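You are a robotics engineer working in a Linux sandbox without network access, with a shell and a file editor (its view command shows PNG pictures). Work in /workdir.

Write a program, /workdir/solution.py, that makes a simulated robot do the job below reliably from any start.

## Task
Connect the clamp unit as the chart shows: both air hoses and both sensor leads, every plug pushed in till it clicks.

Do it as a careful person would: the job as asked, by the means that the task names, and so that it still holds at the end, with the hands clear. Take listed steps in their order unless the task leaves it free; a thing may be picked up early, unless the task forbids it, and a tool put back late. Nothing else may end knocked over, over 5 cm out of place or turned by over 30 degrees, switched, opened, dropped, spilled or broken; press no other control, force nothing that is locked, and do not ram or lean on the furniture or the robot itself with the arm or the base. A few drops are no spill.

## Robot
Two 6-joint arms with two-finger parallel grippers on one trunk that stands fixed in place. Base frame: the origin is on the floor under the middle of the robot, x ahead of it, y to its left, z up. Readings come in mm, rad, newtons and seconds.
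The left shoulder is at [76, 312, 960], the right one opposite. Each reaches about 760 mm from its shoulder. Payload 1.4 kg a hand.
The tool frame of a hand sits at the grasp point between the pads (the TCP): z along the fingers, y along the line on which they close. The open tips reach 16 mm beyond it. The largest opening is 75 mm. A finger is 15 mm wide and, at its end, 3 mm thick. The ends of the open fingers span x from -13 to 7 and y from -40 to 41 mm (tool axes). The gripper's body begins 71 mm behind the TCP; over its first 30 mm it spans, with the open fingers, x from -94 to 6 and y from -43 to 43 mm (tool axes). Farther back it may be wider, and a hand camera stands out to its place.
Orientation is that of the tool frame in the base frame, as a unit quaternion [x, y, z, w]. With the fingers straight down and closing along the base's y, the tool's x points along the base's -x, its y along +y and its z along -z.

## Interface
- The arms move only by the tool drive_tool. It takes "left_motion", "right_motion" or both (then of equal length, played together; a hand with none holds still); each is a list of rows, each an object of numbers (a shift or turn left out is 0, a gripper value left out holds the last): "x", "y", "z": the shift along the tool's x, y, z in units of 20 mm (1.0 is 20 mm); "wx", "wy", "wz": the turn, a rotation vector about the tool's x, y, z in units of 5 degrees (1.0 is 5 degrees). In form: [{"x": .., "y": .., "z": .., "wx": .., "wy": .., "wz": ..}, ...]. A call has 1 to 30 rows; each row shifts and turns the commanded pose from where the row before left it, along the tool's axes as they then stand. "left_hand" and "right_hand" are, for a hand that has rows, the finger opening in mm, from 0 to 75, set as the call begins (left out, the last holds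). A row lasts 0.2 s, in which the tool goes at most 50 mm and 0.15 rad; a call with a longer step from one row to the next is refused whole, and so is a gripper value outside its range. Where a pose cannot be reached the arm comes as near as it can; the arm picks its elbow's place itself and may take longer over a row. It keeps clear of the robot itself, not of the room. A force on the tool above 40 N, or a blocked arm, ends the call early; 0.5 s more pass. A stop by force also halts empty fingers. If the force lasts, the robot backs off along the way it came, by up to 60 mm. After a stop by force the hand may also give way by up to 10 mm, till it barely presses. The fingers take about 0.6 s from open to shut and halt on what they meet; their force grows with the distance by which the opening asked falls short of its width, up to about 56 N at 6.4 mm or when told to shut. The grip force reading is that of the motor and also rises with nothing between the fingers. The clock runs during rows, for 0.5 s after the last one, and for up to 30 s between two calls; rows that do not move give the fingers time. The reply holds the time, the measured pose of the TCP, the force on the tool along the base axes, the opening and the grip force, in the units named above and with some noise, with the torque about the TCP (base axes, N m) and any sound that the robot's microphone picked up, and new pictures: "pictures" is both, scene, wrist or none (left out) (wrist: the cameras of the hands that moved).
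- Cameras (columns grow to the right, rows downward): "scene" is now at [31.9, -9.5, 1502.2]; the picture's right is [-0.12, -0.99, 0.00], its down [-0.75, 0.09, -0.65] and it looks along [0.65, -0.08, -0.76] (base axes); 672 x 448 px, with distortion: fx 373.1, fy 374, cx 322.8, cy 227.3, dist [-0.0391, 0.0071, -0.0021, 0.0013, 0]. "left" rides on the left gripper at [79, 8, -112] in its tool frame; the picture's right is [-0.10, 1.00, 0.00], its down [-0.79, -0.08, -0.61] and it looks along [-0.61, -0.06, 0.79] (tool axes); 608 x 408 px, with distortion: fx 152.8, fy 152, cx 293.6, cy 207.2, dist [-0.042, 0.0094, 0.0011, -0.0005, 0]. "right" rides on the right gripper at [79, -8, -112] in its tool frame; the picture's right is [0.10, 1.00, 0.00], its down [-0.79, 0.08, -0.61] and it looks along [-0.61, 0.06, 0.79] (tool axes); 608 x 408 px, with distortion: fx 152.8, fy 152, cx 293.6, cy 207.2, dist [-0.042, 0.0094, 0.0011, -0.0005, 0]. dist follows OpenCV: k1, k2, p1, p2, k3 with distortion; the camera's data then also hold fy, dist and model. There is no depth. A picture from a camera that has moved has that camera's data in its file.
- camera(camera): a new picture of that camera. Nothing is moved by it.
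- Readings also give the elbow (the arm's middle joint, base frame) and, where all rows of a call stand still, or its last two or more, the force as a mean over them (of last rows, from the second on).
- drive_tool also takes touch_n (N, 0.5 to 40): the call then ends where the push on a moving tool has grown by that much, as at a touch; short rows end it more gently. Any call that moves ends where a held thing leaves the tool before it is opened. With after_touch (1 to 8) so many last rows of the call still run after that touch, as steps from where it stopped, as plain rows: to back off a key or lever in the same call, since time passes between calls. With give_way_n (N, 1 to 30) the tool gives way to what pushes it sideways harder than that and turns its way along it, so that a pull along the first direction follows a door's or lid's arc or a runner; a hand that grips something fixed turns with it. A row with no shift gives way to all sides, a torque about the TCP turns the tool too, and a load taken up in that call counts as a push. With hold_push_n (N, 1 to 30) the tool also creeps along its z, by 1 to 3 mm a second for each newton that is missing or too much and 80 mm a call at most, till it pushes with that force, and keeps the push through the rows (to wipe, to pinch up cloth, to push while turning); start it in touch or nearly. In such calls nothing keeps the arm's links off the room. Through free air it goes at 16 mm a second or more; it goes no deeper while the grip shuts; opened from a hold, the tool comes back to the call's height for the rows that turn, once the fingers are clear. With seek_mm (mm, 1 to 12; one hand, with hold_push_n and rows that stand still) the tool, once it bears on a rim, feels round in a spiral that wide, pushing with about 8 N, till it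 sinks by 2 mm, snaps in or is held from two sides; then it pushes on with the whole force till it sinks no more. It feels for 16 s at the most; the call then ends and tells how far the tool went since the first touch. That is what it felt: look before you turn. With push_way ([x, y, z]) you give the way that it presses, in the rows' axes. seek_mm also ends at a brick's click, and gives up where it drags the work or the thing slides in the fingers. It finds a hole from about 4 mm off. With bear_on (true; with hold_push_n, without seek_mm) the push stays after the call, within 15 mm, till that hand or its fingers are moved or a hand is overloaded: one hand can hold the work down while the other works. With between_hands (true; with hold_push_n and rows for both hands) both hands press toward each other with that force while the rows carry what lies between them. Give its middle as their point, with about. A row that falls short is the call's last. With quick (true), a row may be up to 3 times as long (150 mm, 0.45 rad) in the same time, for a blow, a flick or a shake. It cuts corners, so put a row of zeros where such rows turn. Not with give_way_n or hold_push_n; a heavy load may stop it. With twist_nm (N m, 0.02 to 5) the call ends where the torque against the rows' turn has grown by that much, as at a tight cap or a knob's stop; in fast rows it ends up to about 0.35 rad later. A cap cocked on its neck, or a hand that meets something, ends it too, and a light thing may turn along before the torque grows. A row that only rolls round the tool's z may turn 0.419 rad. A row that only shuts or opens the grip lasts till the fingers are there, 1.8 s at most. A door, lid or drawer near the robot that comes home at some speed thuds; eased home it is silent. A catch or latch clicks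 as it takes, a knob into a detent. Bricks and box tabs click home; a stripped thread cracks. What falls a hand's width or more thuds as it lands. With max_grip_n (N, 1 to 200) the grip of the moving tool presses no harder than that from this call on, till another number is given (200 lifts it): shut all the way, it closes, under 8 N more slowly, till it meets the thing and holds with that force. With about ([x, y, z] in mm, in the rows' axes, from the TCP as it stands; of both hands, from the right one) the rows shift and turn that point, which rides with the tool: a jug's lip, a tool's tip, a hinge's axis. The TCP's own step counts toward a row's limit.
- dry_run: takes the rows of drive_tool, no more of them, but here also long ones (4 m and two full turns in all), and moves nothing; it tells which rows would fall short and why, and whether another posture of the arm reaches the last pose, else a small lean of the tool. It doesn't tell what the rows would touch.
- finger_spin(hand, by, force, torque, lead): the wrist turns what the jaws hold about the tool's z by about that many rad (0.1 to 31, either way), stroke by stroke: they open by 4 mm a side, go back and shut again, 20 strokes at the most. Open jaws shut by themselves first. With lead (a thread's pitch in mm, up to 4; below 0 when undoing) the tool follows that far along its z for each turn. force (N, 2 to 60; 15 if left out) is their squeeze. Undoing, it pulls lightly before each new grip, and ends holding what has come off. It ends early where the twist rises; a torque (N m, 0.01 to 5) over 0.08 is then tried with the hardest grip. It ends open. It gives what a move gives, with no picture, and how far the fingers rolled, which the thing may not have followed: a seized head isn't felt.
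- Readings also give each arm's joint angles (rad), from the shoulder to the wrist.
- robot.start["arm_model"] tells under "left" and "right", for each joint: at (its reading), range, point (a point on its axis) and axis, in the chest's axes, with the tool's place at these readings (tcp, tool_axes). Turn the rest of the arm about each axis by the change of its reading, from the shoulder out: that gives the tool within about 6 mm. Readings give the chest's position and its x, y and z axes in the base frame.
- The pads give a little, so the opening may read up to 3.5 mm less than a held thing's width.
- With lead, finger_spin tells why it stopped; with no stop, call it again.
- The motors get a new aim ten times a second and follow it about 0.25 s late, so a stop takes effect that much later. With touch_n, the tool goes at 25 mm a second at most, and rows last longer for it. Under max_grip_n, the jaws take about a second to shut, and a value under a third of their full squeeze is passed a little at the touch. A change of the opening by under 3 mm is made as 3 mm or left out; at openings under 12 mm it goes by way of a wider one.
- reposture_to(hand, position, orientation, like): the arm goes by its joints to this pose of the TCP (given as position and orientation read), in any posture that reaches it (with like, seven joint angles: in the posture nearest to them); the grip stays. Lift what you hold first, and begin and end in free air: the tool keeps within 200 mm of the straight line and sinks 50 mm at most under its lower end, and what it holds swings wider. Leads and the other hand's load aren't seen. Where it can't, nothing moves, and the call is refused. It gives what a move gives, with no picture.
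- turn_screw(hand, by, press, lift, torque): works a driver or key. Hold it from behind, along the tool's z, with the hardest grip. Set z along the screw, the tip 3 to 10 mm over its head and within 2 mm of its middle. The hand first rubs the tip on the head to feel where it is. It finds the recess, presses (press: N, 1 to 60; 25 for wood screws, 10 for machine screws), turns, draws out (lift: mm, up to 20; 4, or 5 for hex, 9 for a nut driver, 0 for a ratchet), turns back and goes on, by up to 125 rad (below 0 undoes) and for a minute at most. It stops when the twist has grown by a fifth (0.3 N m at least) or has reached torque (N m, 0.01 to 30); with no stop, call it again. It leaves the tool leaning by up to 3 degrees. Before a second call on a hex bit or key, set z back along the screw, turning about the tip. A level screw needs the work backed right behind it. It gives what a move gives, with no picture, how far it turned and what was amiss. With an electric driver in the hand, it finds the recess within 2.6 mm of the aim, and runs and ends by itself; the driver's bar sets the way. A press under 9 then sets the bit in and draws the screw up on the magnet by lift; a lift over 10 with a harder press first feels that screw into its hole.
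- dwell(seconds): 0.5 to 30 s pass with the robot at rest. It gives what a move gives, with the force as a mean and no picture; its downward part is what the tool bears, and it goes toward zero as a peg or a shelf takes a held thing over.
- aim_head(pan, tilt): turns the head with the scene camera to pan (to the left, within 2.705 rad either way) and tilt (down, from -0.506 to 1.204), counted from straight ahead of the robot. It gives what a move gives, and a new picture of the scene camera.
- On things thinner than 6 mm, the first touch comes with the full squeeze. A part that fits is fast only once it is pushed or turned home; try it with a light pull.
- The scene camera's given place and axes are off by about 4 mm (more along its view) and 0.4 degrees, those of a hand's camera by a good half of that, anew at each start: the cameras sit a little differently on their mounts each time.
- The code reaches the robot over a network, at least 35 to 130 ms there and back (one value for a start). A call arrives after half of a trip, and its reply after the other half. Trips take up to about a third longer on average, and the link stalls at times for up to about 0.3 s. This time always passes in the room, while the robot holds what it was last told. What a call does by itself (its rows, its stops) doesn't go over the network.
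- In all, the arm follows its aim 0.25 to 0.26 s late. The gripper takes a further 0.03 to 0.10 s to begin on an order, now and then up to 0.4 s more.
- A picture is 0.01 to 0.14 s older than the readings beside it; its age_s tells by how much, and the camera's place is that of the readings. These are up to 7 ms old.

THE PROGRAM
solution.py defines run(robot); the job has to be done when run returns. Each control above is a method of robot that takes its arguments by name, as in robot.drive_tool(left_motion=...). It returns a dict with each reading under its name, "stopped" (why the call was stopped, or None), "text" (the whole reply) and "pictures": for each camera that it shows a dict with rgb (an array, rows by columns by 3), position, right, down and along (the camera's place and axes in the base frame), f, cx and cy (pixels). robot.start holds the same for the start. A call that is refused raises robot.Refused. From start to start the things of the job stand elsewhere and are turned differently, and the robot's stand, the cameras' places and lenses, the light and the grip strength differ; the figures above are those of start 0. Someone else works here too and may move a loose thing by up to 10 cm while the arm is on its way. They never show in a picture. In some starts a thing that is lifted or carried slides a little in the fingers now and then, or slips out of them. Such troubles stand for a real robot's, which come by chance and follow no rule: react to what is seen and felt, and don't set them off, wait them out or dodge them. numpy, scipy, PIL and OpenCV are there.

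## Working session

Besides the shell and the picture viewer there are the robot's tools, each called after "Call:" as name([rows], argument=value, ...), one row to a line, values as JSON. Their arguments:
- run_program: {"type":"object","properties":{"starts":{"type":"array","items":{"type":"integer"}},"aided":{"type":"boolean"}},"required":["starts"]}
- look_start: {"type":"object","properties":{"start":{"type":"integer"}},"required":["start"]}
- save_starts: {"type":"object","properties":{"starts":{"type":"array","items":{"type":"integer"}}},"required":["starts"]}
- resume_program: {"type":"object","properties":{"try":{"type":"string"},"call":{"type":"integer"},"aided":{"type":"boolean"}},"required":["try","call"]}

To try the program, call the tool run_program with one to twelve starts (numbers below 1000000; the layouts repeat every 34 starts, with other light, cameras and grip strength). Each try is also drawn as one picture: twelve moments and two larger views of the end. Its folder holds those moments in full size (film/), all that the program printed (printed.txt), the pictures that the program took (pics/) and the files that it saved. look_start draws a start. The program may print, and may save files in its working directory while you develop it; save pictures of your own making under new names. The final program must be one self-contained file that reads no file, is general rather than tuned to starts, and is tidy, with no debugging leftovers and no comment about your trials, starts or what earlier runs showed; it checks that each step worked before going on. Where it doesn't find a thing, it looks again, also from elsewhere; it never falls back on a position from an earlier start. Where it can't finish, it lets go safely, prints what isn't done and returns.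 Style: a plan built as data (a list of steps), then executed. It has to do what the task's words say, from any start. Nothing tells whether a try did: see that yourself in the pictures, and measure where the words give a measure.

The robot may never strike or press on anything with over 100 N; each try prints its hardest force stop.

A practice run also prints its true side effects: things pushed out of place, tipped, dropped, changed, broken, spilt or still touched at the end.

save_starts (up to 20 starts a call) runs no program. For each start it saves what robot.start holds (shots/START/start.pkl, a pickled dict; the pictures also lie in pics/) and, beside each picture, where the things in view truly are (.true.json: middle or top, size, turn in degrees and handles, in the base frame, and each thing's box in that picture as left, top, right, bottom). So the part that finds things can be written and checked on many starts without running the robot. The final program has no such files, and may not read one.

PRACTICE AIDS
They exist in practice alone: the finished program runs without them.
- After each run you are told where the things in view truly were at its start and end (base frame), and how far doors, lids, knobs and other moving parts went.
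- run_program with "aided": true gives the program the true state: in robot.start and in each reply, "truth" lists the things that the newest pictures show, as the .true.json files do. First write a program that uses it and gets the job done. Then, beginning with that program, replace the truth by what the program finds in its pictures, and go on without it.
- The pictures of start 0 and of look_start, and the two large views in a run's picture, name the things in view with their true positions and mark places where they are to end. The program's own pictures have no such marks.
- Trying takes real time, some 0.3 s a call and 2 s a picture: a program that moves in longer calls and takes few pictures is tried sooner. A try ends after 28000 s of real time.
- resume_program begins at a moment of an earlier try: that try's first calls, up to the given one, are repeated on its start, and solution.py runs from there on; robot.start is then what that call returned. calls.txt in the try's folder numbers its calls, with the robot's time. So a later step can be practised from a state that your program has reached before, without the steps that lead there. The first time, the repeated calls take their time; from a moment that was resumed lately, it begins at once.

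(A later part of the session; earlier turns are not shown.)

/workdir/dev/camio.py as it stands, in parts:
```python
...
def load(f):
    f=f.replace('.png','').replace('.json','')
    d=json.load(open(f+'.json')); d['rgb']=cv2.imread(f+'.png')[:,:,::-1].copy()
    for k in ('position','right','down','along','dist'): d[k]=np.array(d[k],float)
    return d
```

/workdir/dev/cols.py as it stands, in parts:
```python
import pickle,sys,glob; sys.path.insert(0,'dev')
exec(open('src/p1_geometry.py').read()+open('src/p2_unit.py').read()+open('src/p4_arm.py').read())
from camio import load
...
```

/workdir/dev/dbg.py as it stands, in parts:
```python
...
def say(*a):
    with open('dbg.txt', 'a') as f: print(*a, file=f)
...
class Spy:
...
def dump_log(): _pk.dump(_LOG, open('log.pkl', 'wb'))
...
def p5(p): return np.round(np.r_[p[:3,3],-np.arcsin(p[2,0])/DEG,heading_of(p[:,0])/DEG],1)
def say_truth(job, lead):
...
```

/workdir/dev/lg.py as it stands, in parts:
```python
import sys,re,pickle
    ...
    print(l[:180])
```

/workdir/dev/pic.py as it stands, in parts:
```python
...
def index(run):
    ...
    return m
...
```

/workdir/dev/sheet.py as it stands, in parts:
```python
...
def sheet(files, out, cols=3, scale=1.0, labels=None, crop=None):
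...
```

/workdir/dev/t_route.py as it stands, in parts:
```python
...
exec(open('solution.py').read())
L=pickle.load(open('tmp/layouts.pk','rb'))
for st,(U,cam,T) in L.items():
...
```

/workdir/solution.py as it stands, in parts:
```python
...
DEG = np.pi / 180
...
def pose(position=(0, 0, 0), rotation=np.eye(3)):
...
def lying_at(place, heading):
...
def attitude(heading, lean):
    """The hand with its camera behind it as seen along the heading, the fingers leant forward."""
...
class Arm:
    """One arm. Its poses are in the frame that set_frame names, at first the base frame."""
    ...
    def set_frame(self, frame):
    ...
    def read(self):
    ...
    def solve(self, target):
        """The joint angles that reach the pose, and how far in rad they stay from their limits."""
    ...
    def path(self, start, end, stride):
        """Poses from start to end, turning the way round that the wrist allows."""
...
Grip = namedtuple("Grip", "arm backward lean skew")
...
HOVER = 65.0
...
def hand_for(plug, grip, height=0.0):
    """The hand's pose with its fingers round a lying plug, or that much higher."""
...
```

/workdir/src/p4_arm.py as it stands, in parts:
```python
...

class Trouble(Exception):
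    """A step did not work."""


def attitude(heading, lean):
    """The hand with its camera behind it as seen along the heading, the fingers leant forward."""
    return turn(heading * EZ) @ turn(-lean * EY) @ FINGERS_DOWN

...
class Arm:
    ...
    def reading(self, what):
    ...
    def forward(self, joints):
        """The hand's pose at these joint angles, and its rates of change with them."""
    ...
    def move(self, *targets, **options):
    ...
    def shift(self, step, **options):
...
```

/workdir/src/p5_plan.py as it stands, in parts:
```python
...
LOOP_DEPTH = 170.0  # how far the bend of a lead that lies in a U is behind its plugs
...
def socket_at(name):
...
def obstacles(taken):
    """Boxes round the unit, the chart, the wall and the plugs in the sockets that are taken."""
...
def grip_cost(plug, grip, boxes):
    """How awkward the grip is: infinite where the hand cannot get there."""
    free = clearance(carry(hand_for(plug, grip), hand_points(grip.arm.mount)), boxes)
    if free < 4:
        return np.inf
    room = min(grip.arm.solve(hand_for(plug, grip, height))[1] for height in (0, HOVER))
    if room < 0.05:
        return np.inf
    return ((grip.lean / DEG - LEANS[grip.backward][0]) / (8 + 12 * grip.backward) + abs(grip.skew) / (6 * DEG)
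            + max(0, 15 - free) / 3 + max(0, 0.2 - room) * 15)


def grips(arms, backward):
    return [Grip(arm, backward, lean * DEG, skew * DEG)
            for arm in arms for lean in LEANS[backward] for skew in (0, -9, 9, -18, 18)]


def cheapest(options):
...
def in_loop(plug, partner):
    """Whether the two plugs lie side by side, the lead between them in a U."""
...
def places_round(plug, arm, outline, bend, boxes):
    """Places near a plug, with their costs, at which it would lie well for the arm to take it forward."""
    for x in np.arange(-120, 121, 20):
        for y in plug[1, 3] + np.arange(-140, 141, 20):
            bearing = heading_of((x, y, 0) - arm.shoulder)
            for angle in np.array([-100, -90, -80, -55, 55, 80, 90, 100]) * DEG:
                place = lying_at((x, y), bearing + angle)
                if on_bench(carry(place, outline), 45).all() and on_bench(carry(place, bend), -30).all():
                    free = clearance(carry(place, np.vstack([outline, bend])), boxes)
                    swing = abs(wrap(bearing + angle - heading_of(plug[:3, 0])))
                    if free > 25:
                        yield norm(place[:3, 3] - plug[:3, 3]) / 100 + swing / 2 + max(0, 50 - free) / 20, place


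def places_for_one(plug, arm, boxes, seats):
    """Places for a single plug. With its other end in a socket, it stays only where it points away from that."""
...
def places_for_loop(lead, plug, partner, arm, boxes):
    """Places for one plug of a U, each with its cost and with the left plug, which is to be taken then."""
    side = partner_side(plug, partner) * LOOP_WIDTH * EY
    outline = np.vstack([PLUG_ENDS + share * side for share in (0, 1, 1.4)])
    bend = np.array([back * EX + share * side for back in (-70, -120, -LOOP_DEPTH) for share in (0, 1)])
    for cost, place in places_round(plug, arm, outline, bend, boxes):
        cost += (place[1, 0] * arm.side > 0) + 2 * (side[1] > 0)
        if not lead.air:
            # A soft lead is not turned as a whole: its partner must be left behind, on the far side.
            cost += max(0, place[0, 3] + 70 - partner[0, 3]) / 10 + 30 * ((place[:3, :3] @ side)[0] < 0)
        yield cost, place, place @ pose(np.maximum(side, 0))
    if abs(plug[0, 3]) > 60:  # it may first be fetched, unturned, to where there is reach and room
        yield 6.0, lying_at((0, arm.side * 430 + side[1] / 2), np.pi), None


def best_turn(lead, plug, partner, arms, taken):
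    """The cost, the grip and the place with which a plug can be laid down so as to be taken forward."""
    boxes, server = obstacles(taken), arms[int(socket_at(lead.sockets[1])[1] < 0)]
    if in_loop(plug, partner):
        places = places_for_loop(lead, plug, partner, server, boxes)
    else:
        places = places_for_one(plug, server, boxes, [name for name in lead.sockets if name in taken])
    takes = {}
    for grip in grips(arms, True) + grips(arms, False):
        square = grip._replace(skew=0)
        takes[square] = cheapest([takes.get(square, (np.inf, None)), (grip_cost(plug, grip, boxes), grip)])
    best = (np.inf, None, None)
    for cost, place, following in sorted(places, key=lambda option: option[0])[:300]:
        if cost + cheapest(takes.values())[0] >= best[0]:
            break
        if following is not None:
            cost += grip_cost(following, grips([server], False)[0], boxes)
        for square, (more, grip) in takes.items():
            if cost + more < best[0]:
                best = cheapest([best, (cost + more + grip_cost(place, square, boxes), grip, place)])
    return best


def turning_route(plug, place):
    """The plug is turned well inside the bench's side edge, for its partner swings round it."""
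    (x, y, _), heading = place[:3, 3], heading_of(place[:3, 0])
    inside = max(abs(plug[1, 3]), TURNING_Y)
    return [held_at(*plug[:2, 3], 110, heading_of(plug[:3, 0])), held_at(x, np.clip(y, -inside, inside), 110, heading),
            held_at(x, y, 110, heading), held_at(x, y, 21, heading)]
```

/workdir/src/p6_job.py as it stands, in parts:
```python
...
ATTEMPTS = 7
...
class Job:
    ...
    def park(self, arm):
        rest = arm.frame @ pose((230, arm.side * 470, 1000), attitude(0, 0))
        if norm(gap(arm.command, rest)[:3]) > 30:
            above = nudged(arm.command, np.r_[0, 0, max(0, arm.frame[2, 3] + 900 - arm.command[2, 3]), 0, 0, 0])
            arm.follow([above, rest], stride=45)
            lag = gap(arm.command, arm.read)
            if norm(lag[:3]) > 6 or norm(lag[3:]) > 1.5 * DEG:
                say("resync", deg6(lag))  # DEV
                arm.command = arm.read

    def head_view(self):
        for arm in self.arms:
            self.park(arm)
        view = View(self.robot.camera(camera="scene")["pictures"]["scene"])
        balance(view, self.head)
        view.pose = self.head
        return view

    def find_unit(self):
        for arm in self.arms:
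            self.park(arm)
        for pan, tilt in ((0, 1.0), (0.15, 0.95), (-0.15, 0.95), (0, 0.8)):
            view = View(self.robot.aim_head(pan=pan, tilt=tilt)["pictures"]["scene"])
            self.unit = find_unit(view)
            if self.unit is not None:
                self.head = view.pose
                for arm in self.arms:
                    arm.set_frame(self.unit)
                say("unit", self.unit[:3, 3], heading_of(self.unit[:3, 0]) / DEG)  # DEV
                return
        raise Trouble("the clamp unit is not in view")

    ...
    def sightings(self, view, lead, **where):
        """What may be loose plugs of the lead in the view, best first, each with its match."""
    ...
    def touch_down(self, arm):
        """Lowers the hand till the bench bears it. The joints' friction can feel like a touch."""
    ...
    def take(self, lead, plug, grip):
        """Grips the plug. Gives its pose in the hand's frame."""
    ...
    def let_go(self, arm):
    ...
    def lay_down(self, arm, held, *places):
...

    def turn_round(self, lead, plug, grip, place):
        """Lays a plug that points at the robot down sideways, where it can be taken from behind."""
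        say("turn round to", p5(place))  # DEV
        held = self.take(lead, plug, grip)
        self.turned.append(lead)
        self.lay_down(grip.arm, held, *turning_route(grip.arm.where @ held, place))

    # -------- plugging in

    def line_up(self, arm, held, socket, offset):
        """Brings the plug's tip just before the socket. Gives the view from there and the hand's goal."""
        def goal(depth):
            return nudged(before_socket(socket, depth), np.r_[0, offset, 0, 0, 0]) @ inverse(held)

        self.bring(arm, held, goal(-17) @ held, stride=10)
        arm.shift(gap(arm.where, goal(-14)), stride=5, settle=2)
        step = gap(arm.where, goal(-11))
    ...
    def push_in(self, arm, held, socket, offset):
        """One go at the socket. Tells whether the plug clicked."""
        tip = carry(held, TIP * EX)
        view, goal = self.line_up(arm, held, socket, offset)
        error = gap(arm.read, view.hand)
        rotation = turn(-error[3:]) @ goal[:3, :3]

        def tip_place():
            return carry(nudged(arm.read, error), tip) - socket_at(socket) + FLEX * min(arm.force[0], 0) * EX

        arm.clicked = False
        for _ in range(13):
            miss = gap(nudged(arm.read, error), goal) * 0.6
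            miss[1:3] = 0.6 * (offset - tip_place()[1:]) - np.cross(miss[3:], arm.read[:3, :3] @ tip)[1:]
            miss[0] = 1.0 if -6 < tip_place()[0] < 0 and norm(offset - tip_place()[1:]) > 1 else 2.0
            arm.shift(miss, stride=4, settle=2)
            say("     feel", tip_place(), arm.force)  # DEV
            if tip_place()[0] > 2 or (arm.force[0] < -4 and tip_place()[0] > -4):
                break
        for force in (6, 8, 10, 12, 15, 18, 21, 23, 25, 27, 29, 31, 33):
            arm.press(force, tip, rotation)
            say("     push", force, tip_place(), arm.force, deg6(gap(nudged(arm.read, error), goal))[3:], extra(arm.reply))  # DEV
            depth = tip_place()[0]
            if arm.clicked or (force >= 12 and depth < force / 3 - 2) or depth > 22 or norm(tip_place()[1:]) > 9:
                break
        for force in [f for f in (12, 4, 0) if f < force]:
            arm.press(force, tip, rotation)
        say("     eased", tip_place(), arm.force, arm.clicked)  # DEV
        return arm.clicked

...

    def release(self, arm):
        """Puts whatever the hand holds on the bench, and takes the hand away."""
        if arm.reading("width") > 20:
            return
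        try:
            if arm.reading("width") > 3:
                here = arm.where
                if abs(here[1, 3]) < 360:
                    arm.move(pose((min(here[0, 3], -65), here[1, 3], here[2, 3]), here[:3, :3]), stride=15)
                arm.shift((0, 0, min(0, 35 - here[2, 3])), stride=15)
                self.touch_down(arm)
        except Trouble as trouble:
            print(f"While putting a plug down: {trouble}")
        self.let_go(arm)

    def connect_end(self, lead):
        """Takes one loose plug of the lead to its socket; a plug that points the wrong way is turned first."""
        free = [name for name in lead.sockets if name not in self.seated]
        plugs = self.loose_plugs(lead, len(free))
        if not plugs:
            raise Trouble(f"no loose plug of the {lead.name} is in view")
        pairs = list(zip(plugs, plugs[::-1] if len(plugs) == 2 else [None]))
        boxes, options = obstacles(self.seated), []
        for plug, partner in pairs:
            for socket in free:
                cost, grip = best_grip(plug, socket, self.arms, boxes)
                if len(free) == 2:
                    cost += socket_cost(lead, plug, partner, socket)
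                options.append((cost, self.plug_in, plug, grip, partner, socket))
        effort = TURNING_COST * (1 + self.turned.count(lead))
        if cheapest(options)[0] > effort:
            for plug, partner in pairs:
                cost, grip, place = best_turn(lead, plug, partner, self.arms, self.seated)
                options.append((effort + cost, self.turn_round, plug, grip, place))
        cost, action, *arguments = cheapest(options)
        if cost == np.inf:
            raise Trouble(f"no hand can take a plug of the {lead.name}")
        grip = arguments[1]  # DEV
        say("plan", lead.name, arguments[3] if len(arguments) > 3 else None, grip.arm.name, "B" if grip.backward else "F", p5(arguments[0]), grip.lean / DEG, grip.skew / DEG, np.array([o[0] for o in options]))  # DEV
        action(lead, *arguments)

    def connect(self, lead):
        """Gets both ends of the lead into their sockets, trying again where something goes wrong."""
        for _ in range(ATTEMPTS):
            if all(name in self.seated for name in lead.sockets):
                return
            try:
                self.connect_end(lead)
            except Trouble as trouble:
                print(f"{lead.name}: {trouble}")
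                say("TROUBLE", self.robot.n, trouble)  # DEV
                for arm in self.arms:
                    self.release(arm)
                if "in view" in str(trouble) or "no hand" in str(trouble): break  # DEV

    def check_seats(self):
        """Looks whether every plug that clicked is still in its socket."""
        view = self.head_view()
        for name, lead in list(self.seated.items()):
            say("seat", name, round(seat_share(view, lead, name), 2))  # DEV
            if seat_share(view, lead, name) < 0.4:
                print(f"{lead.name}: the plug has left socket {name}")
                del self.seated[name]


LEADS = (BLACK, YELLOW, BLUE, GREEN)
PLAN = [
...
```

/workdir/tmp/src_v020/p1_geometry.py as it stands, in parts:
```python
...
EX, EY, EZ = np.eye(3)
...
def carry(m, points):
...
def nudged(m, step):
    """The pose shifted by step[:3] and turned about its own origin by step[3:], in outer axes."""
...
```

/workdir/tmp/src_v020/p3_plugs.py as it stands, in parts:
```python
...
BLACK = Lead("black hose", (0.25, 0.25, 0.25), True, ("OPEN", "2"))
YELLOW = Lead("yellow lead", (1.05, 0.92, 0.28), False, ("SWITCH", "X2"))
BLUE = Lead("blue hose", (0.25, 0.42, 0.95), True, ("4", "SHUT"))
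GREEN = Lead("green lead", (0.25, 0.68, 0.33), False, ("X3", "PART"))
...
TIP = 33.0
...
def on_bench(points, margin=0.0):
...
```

```bash
cd /workdir; export OMP_NUM_THREADS=1 OPENBLAS_NUM_THREADS=1; cat > dev/ins2.py <<'E'
import sys,glob,re,numpy as np
G=[]
for pre in sys.argv[1:]:
  for f in sorted(glob.glob(f'runs/{pre}*/dbg.txt')):
    cur=[]
    for l in open(f):
        if l.strip().startswith('push'):
            v=[float(x) for x in re.findall(r'-?\d+\.?\d*',l.split("['")[0])][:7]; cur.append(v)
        elif l.strip().startswith('eased') or 'TROUBLE' in l:
            if cur: G.append((f[5:17],'True' in l,np.array(cur)))
            cur=[]
ok=[g for g in G if g[1]]
print(len(G),len(ok))
for F in (12,15,18,21,23,25,27):
    r=np.array([x for g in ok for x in g[2][:-1] if x[0]==F])
    if len(r): print(F,len(r),'depth',np.percentile(r[:,1],[0,2,10,50]).round(1),'lat',np.percentile(np.hypot(r[:,2],r[:,3]),[50,90,98,100]).round(1),'z',np.percentile(r[:,3],[0,2,50,98,100]).round(1))
print('click force',np.unique([g[2][-1,0] for g in ok],return_counts=True))
for g in G:
    if not g[1]: print(g[0],' | '.join('%d: %.1f %.1f %.1f'%tuple(x[:4]) for x in g[2][2:]))
E
python3 dev/ins2.py 020 021
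```

```text
201 185
12 185 depth [4.  4.5 5.9 9. ] lat [2.5 3.7 4.5 5. ] z [-0.2  0.1  1.6  3.4  3.9]
15 181 depth [4.5 5.3 7.1 9.6] lat [2.6 4.  4.8 6. ] z [-1.4  0.1  1.7  3.4  3.8]
18 82 depth [5.8 6.  7.3 9.8] lat [3.  4.4 5.3 5.6] z [0.2 0.4 1.8 3.6 4.2]
21 3 depth [6.7 6.8 7.1 8.4] lat [3.5 5.8 6.3 6.4] z [-0.1  0.1  2.7  3.   3. ]
click force (array([15., 18., 21., 23.]), array([ 4, 99, 79,  3]))
020_start101 10: 4.0 -7.8 -3.4 | 12: 4.7 -8.4 -3.4
020_start68/ 10: 0.2 -0.3 0.3 | 12: 1.8 0.2 1.4
020_start68/ 10: 8.9 -0.6 0.9 | 12: 9.3 -0.7 1.3 | 15: 9.4 -0.8 1.2 | 18: 10.4 -0.9 1.1
020_start72/ 10: 0.9 1.5 0.0 | 12: 0.8 1.5 0.3
020_start74/ 10: 1.3 1.6 0.6 | 12: 0.4 2.0 0.5
020_start76/ 10: -1.7 2.9 -0.9 | 12: -1.3 3.0 -0.7
020_start95/ 10: 0.8 -0.2 0.6 | 12: 2.0 -0.7 1.2
021_start114 10: 0.1 1.1 0.1 | 12: 0.7 0.6 0.8
021_start116 10: 5.1 0.7 4.6 | 12: 5.0 0.9 4.7 | 15: 4.8 0.7 4.5 | 18: 5.6 0.2 4.8 | 21: 5.7 0.4 4.7 | 23: 5.9 0.3 4.5 | 25: 6.9 0.0 4.9
021_start116 10: -1.0 0.4 0.3 | 12: -0.7 0.7 0.5
021_start117 10: 2.0 1.7 -3.4 | 12: 1.9 1.5 -3.0
021_start118 10: -1.8 5.0 -3.1 | 12: -1.9 4.2 -3.0
021_start118 10: 2.2 1.3 -0.7 | 12: 2.1 1.0 -0.7 | 15: 2.3 2.1 -0.3
021_start127 10: -2.0 0.0 0.7 | 12: -0.6 -1.0 1.6
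021_start130 10: -2.9 3.1 -3.9 | 12: -1.9 4.3 -4.3
021_start132 10: -0.4 1.6 0.0 | 12: 0.3 1.8 0.5
```

```bash
cd /workdir; export OMP_NUM_THREADS=1 OPENBLAS_NUM_THREADS=1; cat > dev/t_reach.py <<'E'
import pickle,sys; sys.path.insert(0,'dev')
exec(open('solution.py').read())
L=pickle.load(open('tmp/layouts2.pk','rb'))
class R: start=pickle.load(open('shots/12/start.pkl','rb'))
arms=[Arm(R,n) for n in ('left','right')]
a=arms[1]
print('park',[ (l,a.solve(pose((x,-470,z),attitude(0,l*DEG)))[1].__round__(2)) for x,z,l in ((230,1000,0),(240,1000,10),(250,990,15),(250,1000,20))])
for y in (-420,-540):
  print('y',y)
  for z in (100,160,220,260,300,340,380):
    s='%4d '%z
    for x in range(350,760,50):
        ok=[l for l in range(0,91,5) if a.solve(pose((x,y,740+z),attitude(0,l*DEG)))[1]>0.06]
        s+=' %d:%s'%(x,'%2d-%2d'%(ok[0],ok[-1]) if ok else '  -  ')
    print(s)
U=L[12][0]
for a in arms: a.set_frame(U)
a=arms[1]
p=lying_at((130,-462),-144*DEG)
for lean in (21,28,35,42,49,56):
    print(lean,[round(min(a.solve(hand_for(p,Grip(a,True,lean*DEG,sk*DEG),h))[1] for h in (0,HOVER)),2) for sk in (0,-9,-18,-27,-36)])
E
python3 dev/t_reach.py
```

```text
park [(0, 0.14), (10, 0.25), (15, 0.35), (20, 0.37)]
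y -420
 100  350: 0-70 400: 0-75 450: 0-75 500: 0-80 550:10-85 600:20-90 650:35-90 700:45-90 750:60-90
 160  350: 0-75 400: 0-80 450: 0-85 500: 5-85 550:15-90 600:25-90 650:35-90 700:50-90 750:60-90
 220  350: 0-85 400: 0-90 450: 5-90 500:10-90 550:20-90 600:30-90 650:45-90 700:55-90 750:65-90
 260  350: 0-90 400: 5-90 450:10-90 500:15-90 550:25-90 600:35-90 650:45-90 700:60-90 750:70-90
 300  350:10-90 400:15-90 450:20-90 500:25-90 550:35-90 600:40-90 650:50-90 700:60-90 750:75-90
 340  350:20-90 400:20-90 450:25-90 500:30-90 550:40-90 600:50-90 650:55-90 700:65-90 750:80-90
 380  350:30-90 400:30-90 450:30-90 500:40-90 550:45-90 600:55-90 650:65-90 700:75-90 750:85-90
y -540
 100  350: 0-80 400: 0-80 450: 0-85 500:10-85 550:20-90 600:30-90 650:45-90 700:55-90 750:75-90
 160  350: 0-85 400: 0-85 450: 5-90 500:15-90 550:25-90 600:35-90 650:45-90 700:60-90 750:75-90
 220  350: 0-90 400: 5-90 450:10-90 500:20-90 550:30-90 600:40-90 650:55-90 700:65-90 750:80-90
 260  350: 5-90 400:10-90 450:20-90 500:30-90 550:35-90 600:45-90 650:55-90 700:70-90 750:80-90
 300  350:15-90 400:20-90 450:25-90 500:35-90 550:45-90 600:50-90 650:60-90 700:70-90 750:85-90
 340  350:25-90 400:30-90 450:35-90 500:40-90 550:50-90 600:60-90 650:65-90 700:75-90 750:  -  
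 380  350:35-90 400:35-90 450:40-90 500:50-90 550:55-90 600:65-90 650:70-90 700:85-90 750:  -  
21 [-1.0, -1.0, -1.0, -1.0, -1.0]
28 [-1.0, -1.0, -1.0, -1.0, -1.0]
35 [-1.0, -1.0, -1.0, -1.0, -0.07]
42 [-1.0, -1.0, 0.02, 0.16, 0.23]
49 [-1.0, 0.04, 0.21, 0.3, 0.36]
56 [-1.0, 0.2, 0.32, 0.4, 0.45]
```

```bash
cd /workdir; cp -r src tmp/src_v021; python3 - <<'E'
import re
def sub(f,a,b,n=1):
    s=open(f).read(); assert s.count(a)>=1,(f,a); open(f,'w').write(s.replace(a,b) if n==0 else s.replace(a,b,n))
P4,P5,P6='src/p4_arm.py','src/p5_plan.py','src/p6_job.py'
sub(P4,'''class Trouble(Exception):
    """A step did not work."""
''','''class Trouble(Exception):
    """A step did not work."""


class DeadEnd(Trouble):
    """A step did not work, and would not work if it were tried again at once."""
''')
# ---- planner
sub(P5,"            + max(0, 15 - free) / 3 + max(0, 0.2 - room) * 15)","            + max(0, 16 - free) ** 2 / 16 + max(0, 0.2 - room) * 15)")
sub(P5,"for skew in (0, -9, 9, -18, 18)]","for skew in (0, -9, 9, -18, 18, -27, 27)]")
sub(P5,'''        for y in plug[1, 3] + np.arange(-140, 141, 20):''','''        for y in plug[1, 3] + np.arange(-140, 141, 20):''')
sub(P5,"if on_bench(carry(place, outline), 45).all() and","if on_bench(carry(place, outline), 40).all() and")
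sub(P5,'''    bend = np.array([back * EX + share * side for back in (-70, -120, -LOOP_DEPTH) for share in (0, 1)])
''','''    depths = (70, 120, LOOP_DEPTH) if lead.air else (70, 110)
    bend = np.array([share * side - depth * EX for depth in depths for share in (0, 1)])
''')
s=open(P5).read()
i=s.index('def best_turn'); j=s.index('def turning_route')
s=s[:i]+'''def best_move(plug, places, arms, boxes, server=None):
    """The cost, the grip and the place with which the plug is best laid at one of the places.

    Each place comes with its cost and with the plug, if any, that the server is to take afterward.
    """
    takes = {}
    for grip in grips(arms, True) + grips(arms, False):
        square = grip._replace(skew=0)
        takes[square] = cheapest([takes.get(square, (np.inf, None)), (grip_cost(plug, grip, boxes), grip)])
    best = (np.inf, None, None)
    for cost, place, following in sorted(places, key=lambda option: option[0])[:300]:
        if cost + cheapest(takes.values())[0] >= best[0]:
            break
        if following is not None:
            cost += grip_cost(following, grips([server], False)[0], boxes)
        for square, (more, grip) in takes.items():
            if cost + more < best[0]:
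                best = cheapest([best, (cost + more + grip_cost(place, square, boxes), grip, place)])
    return best


def best_turn(lead, plug, partner, arms, taken):
    """The cost, the grip and the place with which a plug can be laid down so as to be taken forward."""
    boxes, server = obstacles(taken), arms[int(socket_at(lead.sockets[1])[1] < 0)]
    if in_loop(plug, partner):
        places = places_for_loop(lead, plug, partner, server, boxes)
    else:
        places = places_for_one(plug, server, boxes, [name for name in lead.sockets if name in taken])
    return best_move(plug, places, arms, boxes, server)


'''+s[j:]+'''

def crosses(plugs, others):
    """Whether the cable behind one of the plugs passes over or under the straight lead with the other plugs."""
    def apart(a, b, points):
        return np.prod(np.cross(b - a, points - a)[:, 2]) < 0

    ends = np.array([carry(other, (TIP + 5) * EX) for other in others] + [carry(other, -400 * EX) for other in others])[:2]
    legs = [carry(plug, np.outer((0, -130), EX)) for plug in plugs]
    return len(others) > 0 and any(apart(*ends, leg) and apart(*leg, ends) for leg in legs)
'''
open(P5,'w').write(s)
# ---- job
sub(P6,"rest = arm.frame @ pose((230, arm.side * 470, 1000), attitude(0, 0))","rest = arm.frame @ pose((245, arm.side * 470, 995), attitude(0, 12 * DEG))")
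sub(P6,"for force in (6, 8, 10, 12, 15, 18, 21, 23, 25, 27, 29, 31, 33):","for force in (6, 8, 10, 12, 15, 18, 21, 23, 25, 27, 29, 31):")
sub(P6,"depth < force / 3 - 2)","depth < force / 3 - 1.5)")
sub(P6,'raise Trouble("the clamp unit is not in view")','raise DeadEnd("the clamp unit is not in view")')
sub(P6,'raise Trouble(f"no loose plug of the {lead.name} is in view")','raise DeadEnd(f"no loose plug of the {lead.name} is in view")')
sub(P6,'''        if cost == np.inf:
            raise Trouble(f"no hand''','''        if cost == np.inf or self.turned.count(lead) > ATTEMPTS:
            raise DeadEnd(f"no hand''')
sub(P6,'''    # -------- plugging in
''','''    def uncross(self, lead, other):
        """Where a U lies across a straight lead, lifts it off and lays it down beside the unit."""
        for _ in range(2):
            view = self.head_view()
            plugs, others = ([plug for plug, match in self.sightings(view, each) if match > 0.8][:2] for each in (lead, other))
            say_truth(self, lead); say_truth(self, other)  # DEV
            if not crosses(plugs, others):
                return
            plug = min(plugs, key=lambda plug: abs(plug[1, 3]))
            side = np.sign(plug[1, 3])
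            places = [(abs(x - VAR[3]) / 20, lying_at((x, side * 385), np.pi), None) for x in (20, 40, 60)]
            cost, grip, place = best_move(plug, places, self.arms, obstacles(self.seated))
            if cost == np.inf:
                raise DeadEnd(f"no hand can lift the {lead.name} off the {other.name}")
            say("plan uncross", lead.name, p5(plug), grip[1:], p5(place), cost, VAR)  # DEV
            held, arm = self.take(lead, plug, grip), grip.arm
            here = arm.where
            arm.move(nudged(here, np.r_[0, 0, 60, 0, 0, 0]), pose((here[0, 3] + 40, here[1, 3], VAR[0] - 60), attitude(0, 40 * DEG)),
                     pose((VAR[1], side * VAR[2], VAR[0]), attitude(0, 60 * DEG)), stride=20)
            self.robot.camera(camera="scene")  # DEV
            self.lay_down(arm, held, *turning_route(place, place)[2:])

    # -------- plugging in
''')
s=open(P6).read()
i=s.index('    def release(self, arm):'); j=s.index('    def connect_end')
s=s[:i]+'''    def release(self, arm):
        """Puts whatever the hand holds on the bench, and takes the hand away."""
        def lower():
            here = arm.where
            if abs(here[1, 3]) < 360:
                arm.move(pose((min(here[0, 3], -65), here[1, 3], here[2, 3]), here[:3, :3]), stride=15)
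            arm.shift((0, 0, min(0, 35 - here[2, 3])), stride=15)
            self.touch_down(arm)

        width = arm.reading("width")
        for action in [lower] * (3 < width < 20) + [lambda: self.let_go(arm)] * (width < 20):
            try:
                action()
            except Trouble as trouble:
                print(f"While letting go: {trouble}")

'''+s[j:]
i=s.index('    def connect(self, lead):'); j=s.index('    def check_seats')
s=s[:i]+'''    def connect(self, lead):
        while any(name not in self.seated for name in lead.sockets):
            self.connect_end(lead)

'''+s[j:]
i=s.index('LEADS = (')
s=s[:i].rstrip('\n')+'''

    def attempt(self, action, *arguments):
        """Takes one step of the plan; where it goes wrong, lets go and begins it anew."""
        for _ in range(ATTEMPTS):
            try:
                return action(self, *arguments)
            except Trouble as trouble:
                print(f"In the step {action.__name__}: {trouble}")
                say("TROUBLE", self.robot.n, trouble)  # DEV
                for arm in self.arms:
                    self.release(arm)
                if isinstance(trouble, DeadEnd):
                    return


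LEADS = (BLACK, YELLOW, BLUE, GREEN)
PLAN = [
    (Job.find_unit,),
    (Job.learn_arms,),
    (Job.uncross, BLUE, BLACK),
    (Job.uncross, GREEN, YELLOW),
    *[(Job.connect, lead) for lead in LEADS],
    (Job.check_seats,),
    *[(Job.connect, lead) for lead in LEADS],
    (Job.check_seats,),
    (Job.park_both,),
]
VAR = [300, 110, 400, 40]  # DEV


def run(robot):
    robot = Spy(robot)  # DEV
    job = Job(robot)
    for step in PLAN:
        job.attempt(*step)
        dump_log()  # DEV
        if job.unit is None:
            break
    missing = [f"{lead.name} to {name}" for lead in LEADS for name in lead.sockets if name not in job.seated]
    print("Not done: " + ", ".join(missing) if missing else "All eight plugs clicked and are in their sockets.")
'''
s=s.replace('''    def head_view(self):
        for arm in self.arms:
            self.park(arm)
''','''    def park_both(self):
        for arm in self.arms:
            self.park(arm)

    def head_view(self):
        self.park_both()
''').replace('''    def find_unit(self):
        for arm in self.arms:
            self.park(arm)
''','''    def find_unit(self):
        self.park_both()
''').replace("    (Job.park_both,),\n","")
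open(P6,'w').write(s)
E
cat > dev/x_uncross.py <<'E'
PLAN[:] = PLAN[:4] + [(Job.head_view,)]
E
./mk.sh dev/x_uncross.py; sed -i 's#tmp/layouts.pk#tmp/layouts.pk#' dev/t_route.py; export OMP_NUM_THREADS=1 OPENBLAS_NUM_THREADS=1; (python3 dev/t_route.py 0 > tmp/r0.txt 2>&1 &  python3 dev/t_route.py 1 > tmp/r1.txt 2>&1; wait); cat tmp/r0.txt tmp/r1.txt | sort -n
```

```text
0  | B12 L l28>[0, 476, -66] r0.13 f33 4:l0 r0.21 f17 | B11 L l14>[-100, -441, 72] r0.25 f74 PART:r0 r0.35 f35 19s
3  | B11 L l14>[0, 440, -68] r0.42 f30 4:l0 r0.37 f17 | B11 L l14>[-60, -482, 65] r0.49 f76 PART:r0 r0.35 f35 19s
4  | B10 L l14>[60, 441, -76] r0.24 f27 4:l0 r0.27 f17 | B13 L l28>[0, -467, 65] r0.24 f27 PART:r0 r0.37 f35 15s
5  | B10 L l14>[40, 429, -83] r0.41 f19 4:l0 r0.37 f17 | B12 L l21>[-20, -456, 59] r0.17 f39 PART:r0 r0.37 f35 16s
6  | B10 L l14>[40, 440, -89] r0.21 f30 4:l0 r0.25 f17 | B13 L l28>[-60, -452, 54] r0.10 f23 PART:r0 r0.29 f35 21s
7  | B11 L l14>[20, 446, -68] r0.34 f16 4:l0 r0.36 f17 | B10 L l14>[-40, -462, 69] r0.50 f56 PART:r0 r0.35 f35 19s
8  | B10 L l14>[20, 428, -90] r0.44 f19 4:l0 r0.36 f17 | B13 L l28>[-60, -459, 50] r0.14 f37 PART:r0 r0.37 f35 21s
10  | B13 L l28>[0, 471, -68] r0.15 f15 4:l0 r0.22 f17 | B11 L l14>[-100, -462, 68] r0.40 f86 PART:r0 r0.35 f35 16s
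11  | B11 L l14>[40, 440, -64] r0.16 f29 4:l0 r0.20 f17 | B12 L l28>[20, -477, 77] r0.32 f20 PART:r0 r0.37 f35 13s
12  | B14 R l21>[-60, 413, -84] r0.24 f33 4:l0 r0.25 f17 | B17 R l35>[-120, -428, -131] r0.09 f60 PART:r0 r0.21 f35 18s
13  | B10 L l14>[0, 432, -78] r0.32 f25 4:l0 r0.35 f17 | B11 L l21>[-40, -472, 64] r0.27 f47 PART:r0 r0.36 f35 23s
14  | B11 L l14>[0, 435, -71] r0.30 f24 4:l0 r0.32 f17 | B11 L l14>[-100, -406, 76] r0.40 f64 PART:r0 r0.34 f35 17s
15  | B11 L l14>[0, 430, -60] r0.27 f25 4:l0 r0.56 f17 | B11 L l14>[-40, -434, 72] r0.34 f28 PART:r0 r0.35 f35 17s
16  | B12 L l21>[0, 412, -103] r0.57 f15 4:l0 r0.17 f17 | B11 L l14>[-120, -451, 45] r0.50 f81 PART:r0 r0.36 f35 18s
18  | B12 L l21>[0, 444, -67] r0.35 f17 4:l0 r0.37 f17 | B11 L l14>[-40, -477, 67] r0.38 f67 PART:r0 r0.35 f35 16s
21  | B10 L l14>[0, 435, -82] r0.42 f25 4:l0 r0.36 f17 | B11 L l14>[-80, -430, 57] r0.49 f45 PART:r0 r0.35 f35 17s
23  | B10 L l14>[0, 427, -89] r0.44 f19 4:l0 r0.36 f17 | B11 L l14>[-80, -452, 50] r0.21 f61 PART:r0 r0.36 f35 17s
25  | B11 L l14>[40, 433, -68] r0.12 f22 4:l0 r0.28 f17 | B11 L l14>[-80, -463, 62] r0.33 f73 PART:r0 r0.36 f35 19s
27  | B10 L l14>[0, 430, -90] r0.44 f24 4:l0 r0.36 f17 | PART:r3 r-0.08 f28 12s
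28  | B14 R l21>[-60, 424, -84] r0.23 f33 4:l0 r0.22 f17 | B15 L l42>[-80, -459, 58] r0.13 f16 PART:r0 r0.37 f35 18s
29  | B12 R l14>[-40, 422, -68] r0.32 f21 4:l0 r0.22 f17 | B16 R l28>[-100, -447, -117] r0.18 f51 PART:r0 r0.28 f35 20s
30  | B10 L l14>[60, 447, -70] r0.23 f22 4:l0 r0.26 f17 | B15 R l14>[0, -385, 180] r0.59 f40 B20 L l14>[-80, -457, 66] r0.50 f65 PART:r0 r0.34 f35 23s
33  | B12 L l21>[-20, 451, -62] r0.07 f28 4:l0 r0.21 f17 | B11 L l21>[0, -483, 77] r0.23 f49 PART:r0 r0.36 f35 20s
```

Call:
run_program(starts=[64,66,98,100], aided=true)

```text
start 64: the program ran to its end; ended at 66 s after 30 calls; force stops 0; side effects: none; picture: runs/022_start64/film.png
truly, at the start (base frame, mm): blue air hose middle [635.0, 456.0, 744.0]; blue hose plug middle [546.0, 508.0, 747.0], turned -99.0 degrees; blue hose plug middle [534.0, 433.0, 747.0], turned -99.0 degrees; black air hose middle [338.0, 169.0, 744.0]; black hose plug middle [333.0, 358.0, 747.0], turned 1.0 degrees; black hose plug middle [342.0, -21.0, 747.0], turned 1.0 degrees; yellow sensor lead middle [393.0, -230.0, 744.0]; yellow sensor plug middle [395.0, -40.0, 747.0], turned -1.0 degrees; yellow sensor plug middle [393.0, -419.0, 748.0], turned -4.0 degrees; green sensor lead middle [432.0, -349.0, 744.0]; green sensor plug middle [335.0, -311.0, 747.0], turned -89.0 degrees; green sensor plug middle [336.0, -387.0, 747.0], turned -90.0 degrees
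truly, at the end (base frame, mm): blue air hose middle [635.0, 456.0, 744.0]; blue hose plug middle [546.0, 508.0, 747.0], turned -99.0 degrees; blue hose plug middle [534.0, 433.0, 747.0], turned -99.0 degrees; black air hose middle [338.0, 169.0, 744.0]; black hose plug middle [333.0, 358.0, 747.0], turned 1.0 degrees; black hose plug middle [342.0, -21.0, 747.0], turned 1.0 degrees; yellow sensor lead middle [448.0, -227.0, 749.0]; yellow sensor plug middle [397.0, -45.0, 747.0], turned 14.0 degrees; yellow sensor plug middle [509.0, -406.0, 747.0], turned 22.0 degrees; green sensor lead middle [598.0, -388.0, 749.0]; green sensor plug middle [496.0, -365.0, 758.0], turned -77.0 degrees; green sensor plug middle [522.0, -383.0, 747.0], turned -126.0 degrees
Not done: black hose to OPEN, black hose to 2, yellow lead to SWITCH, yellow lead to X2, blue hose to 4, blue hose to SHUT, green lead to X3, green lead to PART

start 66: the program ran to its end; ended at 63 s after 26 calls; force stops 0; side effects: none; picture: runs/022_start66/film.png
truly, at the start (base frame, mm): blue air hose middle [490.0, 485.0, 745.0]; blue hose plug middle [412.0, 595.0, 747.0], turned -129.0 degrees; blue hose plug middle [406.0, 377.0, 748.0], turned -58.0 degrees; black air hose middle [428.0, 348.0, 744.0]; black hose plug middle [469.0, 533.0, 749.0], turned -3.0 degrees; black hose plug middle [368.0, 169.0, 747.0], turned -21.0 degrees; yellow sensor lead middle [363.0, -167.0, 744.0]; yellow sensor plug middle [365.0, 23.0, 747.0], turned -1.0 degrees; yellow sensor plug middle [362.0, -356.0, 747.0], turned -1.0 degrees; green sensor lead middle [599.0, -329.0, 744.0]; green sensor plug middle [495.0, -324.0, 747.0], turned -71.0 degrees; green sensor plug middle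 [519.0, -396.0, 747.0], turned -71.0 degrees; connection chart middle [696.0, 163.0, 903.0], turned -93.0 degrees
truly, at the end (base frame, mm): blue air hose middle [592.0, 487.0, 748.0]; blue hose plug middle [498.0, 522.0, 747.0], turned -91.0 degrees; blue hose plug middle [496.0, 455.0, 764.0], turned -97.0 degrees; black air hose middle [423.0, 288.0, 749.0]; black hose plug middle [510.0, 456.0, 749.0], turned -46.0 degrees; black hose plug middle [349.0, 114.0, 747.0], turned -21.0 degrees; yellow sensor lead middle [363.0, -167.0, 744.0]; yellow sensor plug middle [365.0, 23.0, 747.0], turned -1.0 degrees; yellow sensor plug middle [362.0, -356.0, 747.0], turned -1.0 degrees; green sensor lead middle [599.0, -329.0, 744.0]; green sensor plug middle [495.0, -324.0, 747.0], turned -71.0 degrees; green sensor plug middle [519.0, -396.0, 747.0], turned -71.0 degrees
Not done: black hose to OPEN, black hose to 2, yellow lead to SWITCH, yellow lead to X2, blue hose to 4, blue hose to SHUT, green lead to X3, green lead to PART

start 98: the program ran to its end; ended at 97 s after 48 calls; force stops 0; side effects: none; picture: runs/022_start98/film.png
truly, at the start (base frame, mm): blue air hose middle [636.0, 456.0, 744.0]; blue hose plug middle [546.0, 508.0, 747.0], turned -99.0 degrees; blue hose plug middle [534.0, 433.0, 747.0], turned -99.0 degrees; black air hose middle [338.0, 168.0, 744.0]; black hose plug middle [334.0, 358.0, 747.0], turned 1.0 degrees; black hose plug middle [342.0, -21.0, 747.0], turned 1.0 degrees; yellow sensor lead middle [392.0, -230.0, 744.0]; yellow sensor plug middle [395.0, -41.0, 747.0], turned -1.0 degrees; yellow sensor plug middle [392.0, -419.0, 748.0], turned -4.0 degrees; green sensor lead middle [432.0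, -349.0, 744.0]; green sensor plug middle [335.0, -311.0, 747.0], turned -89.0 degrees; green sensor plug middle [336.0, -387.0, 747.0], turned -90.0 degrees
truly, at the end (base frame, mm): blue air hose middle [636.0, 456.0, 744.0]; blue hose plug middle [546.0, 508.0, 747.0], turned -99.0 degrees; blue hose plug middle [534.0, 433.0, 747.0], turned -99.0 degrees; black air hose middle [338.0, 168.0, 744.0]; black hose plug middle [334.0, 358.0, 747.0], turned 1.0 degrees; black hose plug middle [342.0, -21.0, 747.0], turned 1.0 degrees; yellow sensor lead middle [449.0, -236.0, 749.0]; yellow sensor plug middle [399.0, -54.0, 747.0], turned 15.0 degrees; yellow sensor plug middle [515.0, -413.0, 747.0], turned 24.0 degrees; green sensor lead middle [612.0, -367.0, 751.0]; green sensor plug middle [495.0, -373.0, 756.0], turned -52.0 degrees; green sensor plug middle [618.0, -492.0, 747.0], turned -20.0 degrees
Not done: black hose to OPEN, black hose to 2, yellow lead to SWITCH, yellow lead to X2, blue hose to 4, blue hose to SHUT, green lead to X3, green lead to PART

start 100: the program ran to its end; ended at 59 s after 26 calls; force stops 0; side effects: none; picture: runs/022_start100/film.png
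truly, at the start (base frame, mm): blue air hose middle [490.0, 485.0, 745.0]; blue hose plug middle [412.0, 596.0, 747.0], turned -128.0 degrees; blue hose plug middle [406.0, 378.0, 748.0], turned -58.0 degrees; black air hose middle [428.0, 348.0, 744.0]; black hose plug middle [469.0, 533.0, 749.0], turned -3.0 degrees; black hose plug middle [368.0, 169.0, 747.0], turned -21.0 degrees; yellow sensor lead middle [363.0, -166.0, 744.0]; yellow sensor plug middle [365.0, 23.0, 747.0], turned -1.0 degrees; yellow sensor plug middle [362.0, -356.0, 747.0], turned -1.0 degrees; green sensor lead middle [599.0, -328.0, 744.0]; green sensor plug middle [495.0, -324.0, 747.0], turned -71.0 degrees; green sensor plug middle [520.0, -396.0, 747.0], turned -71.0 degrees; connection chart middle [696.0, 164.0, 903.0], turned -93.0 degrees
truly, at the end (base frame, mm): blue air hose middle [600.0, 490.0, 747.0]; blue hose plug middle [511.0, 547.0, 747.0], turned -103.0 degrees; blue hose plug middle [499.0, 457.0, 765.0], turned -98.0 degrees; black air hose middle [426.0, 293.0, 749.0]; black hose plug middle [512.0, 462.0, 749.0], turned -45.0 degrees; black hose plug middle [351.0, 119.0, 747.0], turned -22.0 degrees; yellow sensor lead middle [363.0, -166.0, 744.0]; yellow sensor plug middle [365.0, 23.0, 747.0], turned -1.0 degrees; yellow sensor plug middle [362.0, -356.0, 747.0], turned -1.0 degrees; green sensor lead middle [599.0, -328.0, 744.0]; green sensor plug middle [495.0, -324.0, 747.0], turned -71.0 degrees; green sensor plug middle [520.0, -396.0, 747.0], turned -71.0 degrees
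Not done: black hose to OPEN, black hose to 2, yellow lead to SWITCH, yellow lead to X2, blue hose to 4, blue hose to SHUT, green lead to X3, green lead to PART
```

```bash
cd /workdir; export OMP_NUM_THREADS=1 OPENBLAS_NUM_THREADS=1; cat > dev/side.py <<'E'
"""side.py cols RUN... : head pictures of the runs, cropped to one side (RUN:l or RUN:r, optional :from:to)"""
import sys,cv2; sys.path.insert(0,'dev')
from sheet import sheet
from pic import index
ims=[];lab=[]
for a in sys.argv[2:]:
    run,side,*r=a.split(':'); m=index(run); ks=[k for k in m if 'scene' in m[k]]
    r=[int(x) for x in r]+[0,9999][len(r):]
    for k in ks:
        if r[0]<=k<=r[1]:
            im=cv2.imread(m[k])[70:330]
            ims.append(cv2.resize(im[:,330:600] if side=='r' else im[:,50:320],None,fx=1.4,fy=1.4,interpolation=cv2.INTER_CUBIC)); lab.append(run[9:]+':%d'%k)
sheet(ims,'tmp/a.png',int(sys.argv[1]),1.0,lab)
E
python3 dev/side.py 4 022_start64:r:11 022_start98:r:11 022_start66:l:9 022_start100:l:12; for s in 64 98 66; do python3 dev/lg.py 022_start$s 'plan|TROUBLE|found|between' | cut -c1-220; done
```

```text
 found blue hose [([86.1, 487., 7.2, 0.6, 171.6]), 0.94), ([74.4, 412.1, 7.2, 0.8, 171.2]), 0.94)]
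 found black hose [([-129.5, 332.4, 7.2, -1.2, 91.1]), 0.93), ([-121.6, -35.1, 7.2, 0.2, -87.5]), 0.93)]
 found green lead [([-124.1, -331.8, 7.2, 0.7, -179.2]), 0.96)]
 found yellow lead [([-70.4, -435.9, 7.2, -0.2, -90.7]), 0.95), ([-67.8, -63.9, 7.3, 0.1, 88.8]), 0.94), ([-71.2, -211.6, 7.2, 0., -86.]), 0.76)]
plan uncross green lead [-124.1 -331.8 7.2 0.7 -179.2] (True, 0.24434609527920614, 0.0) [40. -385. 7.2 -0. 180.] 0.0 [300, 110, 400, 40]
 found green lead [([-123.2, -330.4, 7.3, 1.1, 179.6]), 0.97)]
 between [-124. -330.8 7.2 -0.1 -179.8] 0.96 miss [-5.1 1.3 -0. 0.1 0.1 0.7]
 between [-124. -331. 7.2 -0.2 179.9] 0.96 miss [2.5 -0.7 -0. 0.1 -0.3 0.1]
 found green lead [([44.4, -391., 7.3, 1.6, -176.]), 0.89)]
 found yellow lead [([44.4, -423.2, 7.2, 0.1, -68.7]), 0.95), ([-64.6, -68.4, 7.3, 0.4, 103.]), 0.94), ([0.3, -292., 7.2, -0.1, -67.3]), 0.78)]
 found blue hose [([75.1, 412.1, 7.1, 0.6, 171.3]), 0.93), ([86.3, 486.9, 7.2, 0.5, 171.5]), 0.93), ([132.4, 308.8, 7.2, 0.5, 79.5]), 0.7)]
 found black hose [([-121.2, -35.1, 7.2, 0.3, -87.1]), 0.92), ([-129.1, 331.4, 7.2, -0.9, 90.6]), 0.92)]
 found green lead [([-124.2, -330.6, 7.2, 0.6, -179.5]), 0.95)]
 found yellow lead [([-70.3, -434.2, 7.2, -0.2, -89.4]), 0.94), ([-67.1, -63.6, 7.2, 0.1, 87.7]), 0.94)]
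plan uncross green lead [-124.2 -330.6 7.2 0.6 -179.5] (True, 0.24434609527920614, 0.0) [40. -385. 7.2 -0. 180.] 0.0 [300, 110, 400, 40]
 found green lead [([-123.3, -330.7, 7.4, 1.6, -179.9]), 0.97)]
 between [-124.5 -330.8 7.2 -0.3 -179.3] 0.95 miss [-1.1 1.2 -0. 0.4 -0.2 0.6]
 found green lead [([41.9, -390.8, 7.2, 1.5, 175.6]), 0.86)]
 found yellow lead [([-64.9, -67.3, 7.2, 0.2, 98.9]), 0.94), ([54.7, -417.9, 7.2, 0.4, -56.9]), 0.91), ([-17.4, -242.8, 7.2, 0.1, -72.3]), 0.76)]
plan uncross green lead [41.9 -390.8 7.2 1.5 175.6] (True, 0.24434609527920614, 0.0) [40. -385. 7.2 -0. 180.] 0.0 [300, 110, 400, 40]
 found green lead [([40.7, -388.7, 8.3, 8., -177.2]), 0.91)]
 between [41.1 -387.5 7.3 0.8 -173.3] 0.92 miss [-0.6 4.3 -12.2 0.4 0.2 5.1]
 between [41.2 -386. 7.3 0.7 -172.7] 0.92 miss [1.1 4.4 -10.4 0.8 0.2 1.1]
 between [40.6 -386.7 7.3 0.9 -172.6] 0.92 miss [-1.3 -1.6 -9.8 0.7 0.3 -0.]
 found blue hose [([-47.7, 524.5, 7.3, 0., 142.5]), 0.94), ([-53.9, 310., 7.2, 1.1, -148.6]), 0.93), ([-5.7, 492.3, 7.1, 0.3, -35.1]), 0.82)]
 found black hose [([-93., 103.8, 7.2, -1., -111.8]), 0.93), ([5.4, 458.8, 7.2, -1.4, 79.7]), 0.92)]
plan uncross blue hose [-53.9 310. 7.2 1.1 -148.6] (True, 0.3665191429188092, 0.0) [40. 385. 7.2 -0. 180.] 0.7054266239961935 [300, 110, 400, 40]
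 found blue hose [([-52.7, 310.4, 7.3, 3.2, -148.8]), 0.96)]
 between [-52.7 310.3 7.2 0. -148.7] 0.92 miss [0.5 -0.7 -0. -0.1 -0.3 -0.4]
 found blue hose [([38., 453.1, 7.2, 0.7, -179.6]), 0.94), ([47.8, 396.1, 7.2, 0.7, 170.9]), 0.94), ([132.9, 319.2, 7.2, 0.6, 84.8]), 0.76)]
 found black hose [([-112.3, 48.9, 7.2, -0.9, -111.1]), 0.93)]
 found green lead [([60.1, -463.2, 7.2, 0.5, -160.3]), 0.96), ([36.1, -391.8, 7.2, 0.6, -159.]), 0.95)]
 found yellow lead [([-101.3, -421.2, 7.3, -0.1, -91.2]), 0.95), ([-97.2, -51.8, 7.3, 0.6, 87.7]), 0.94), ([-99., -111.1, 7.1, 0.6, -91.3]), 0.73)]
```

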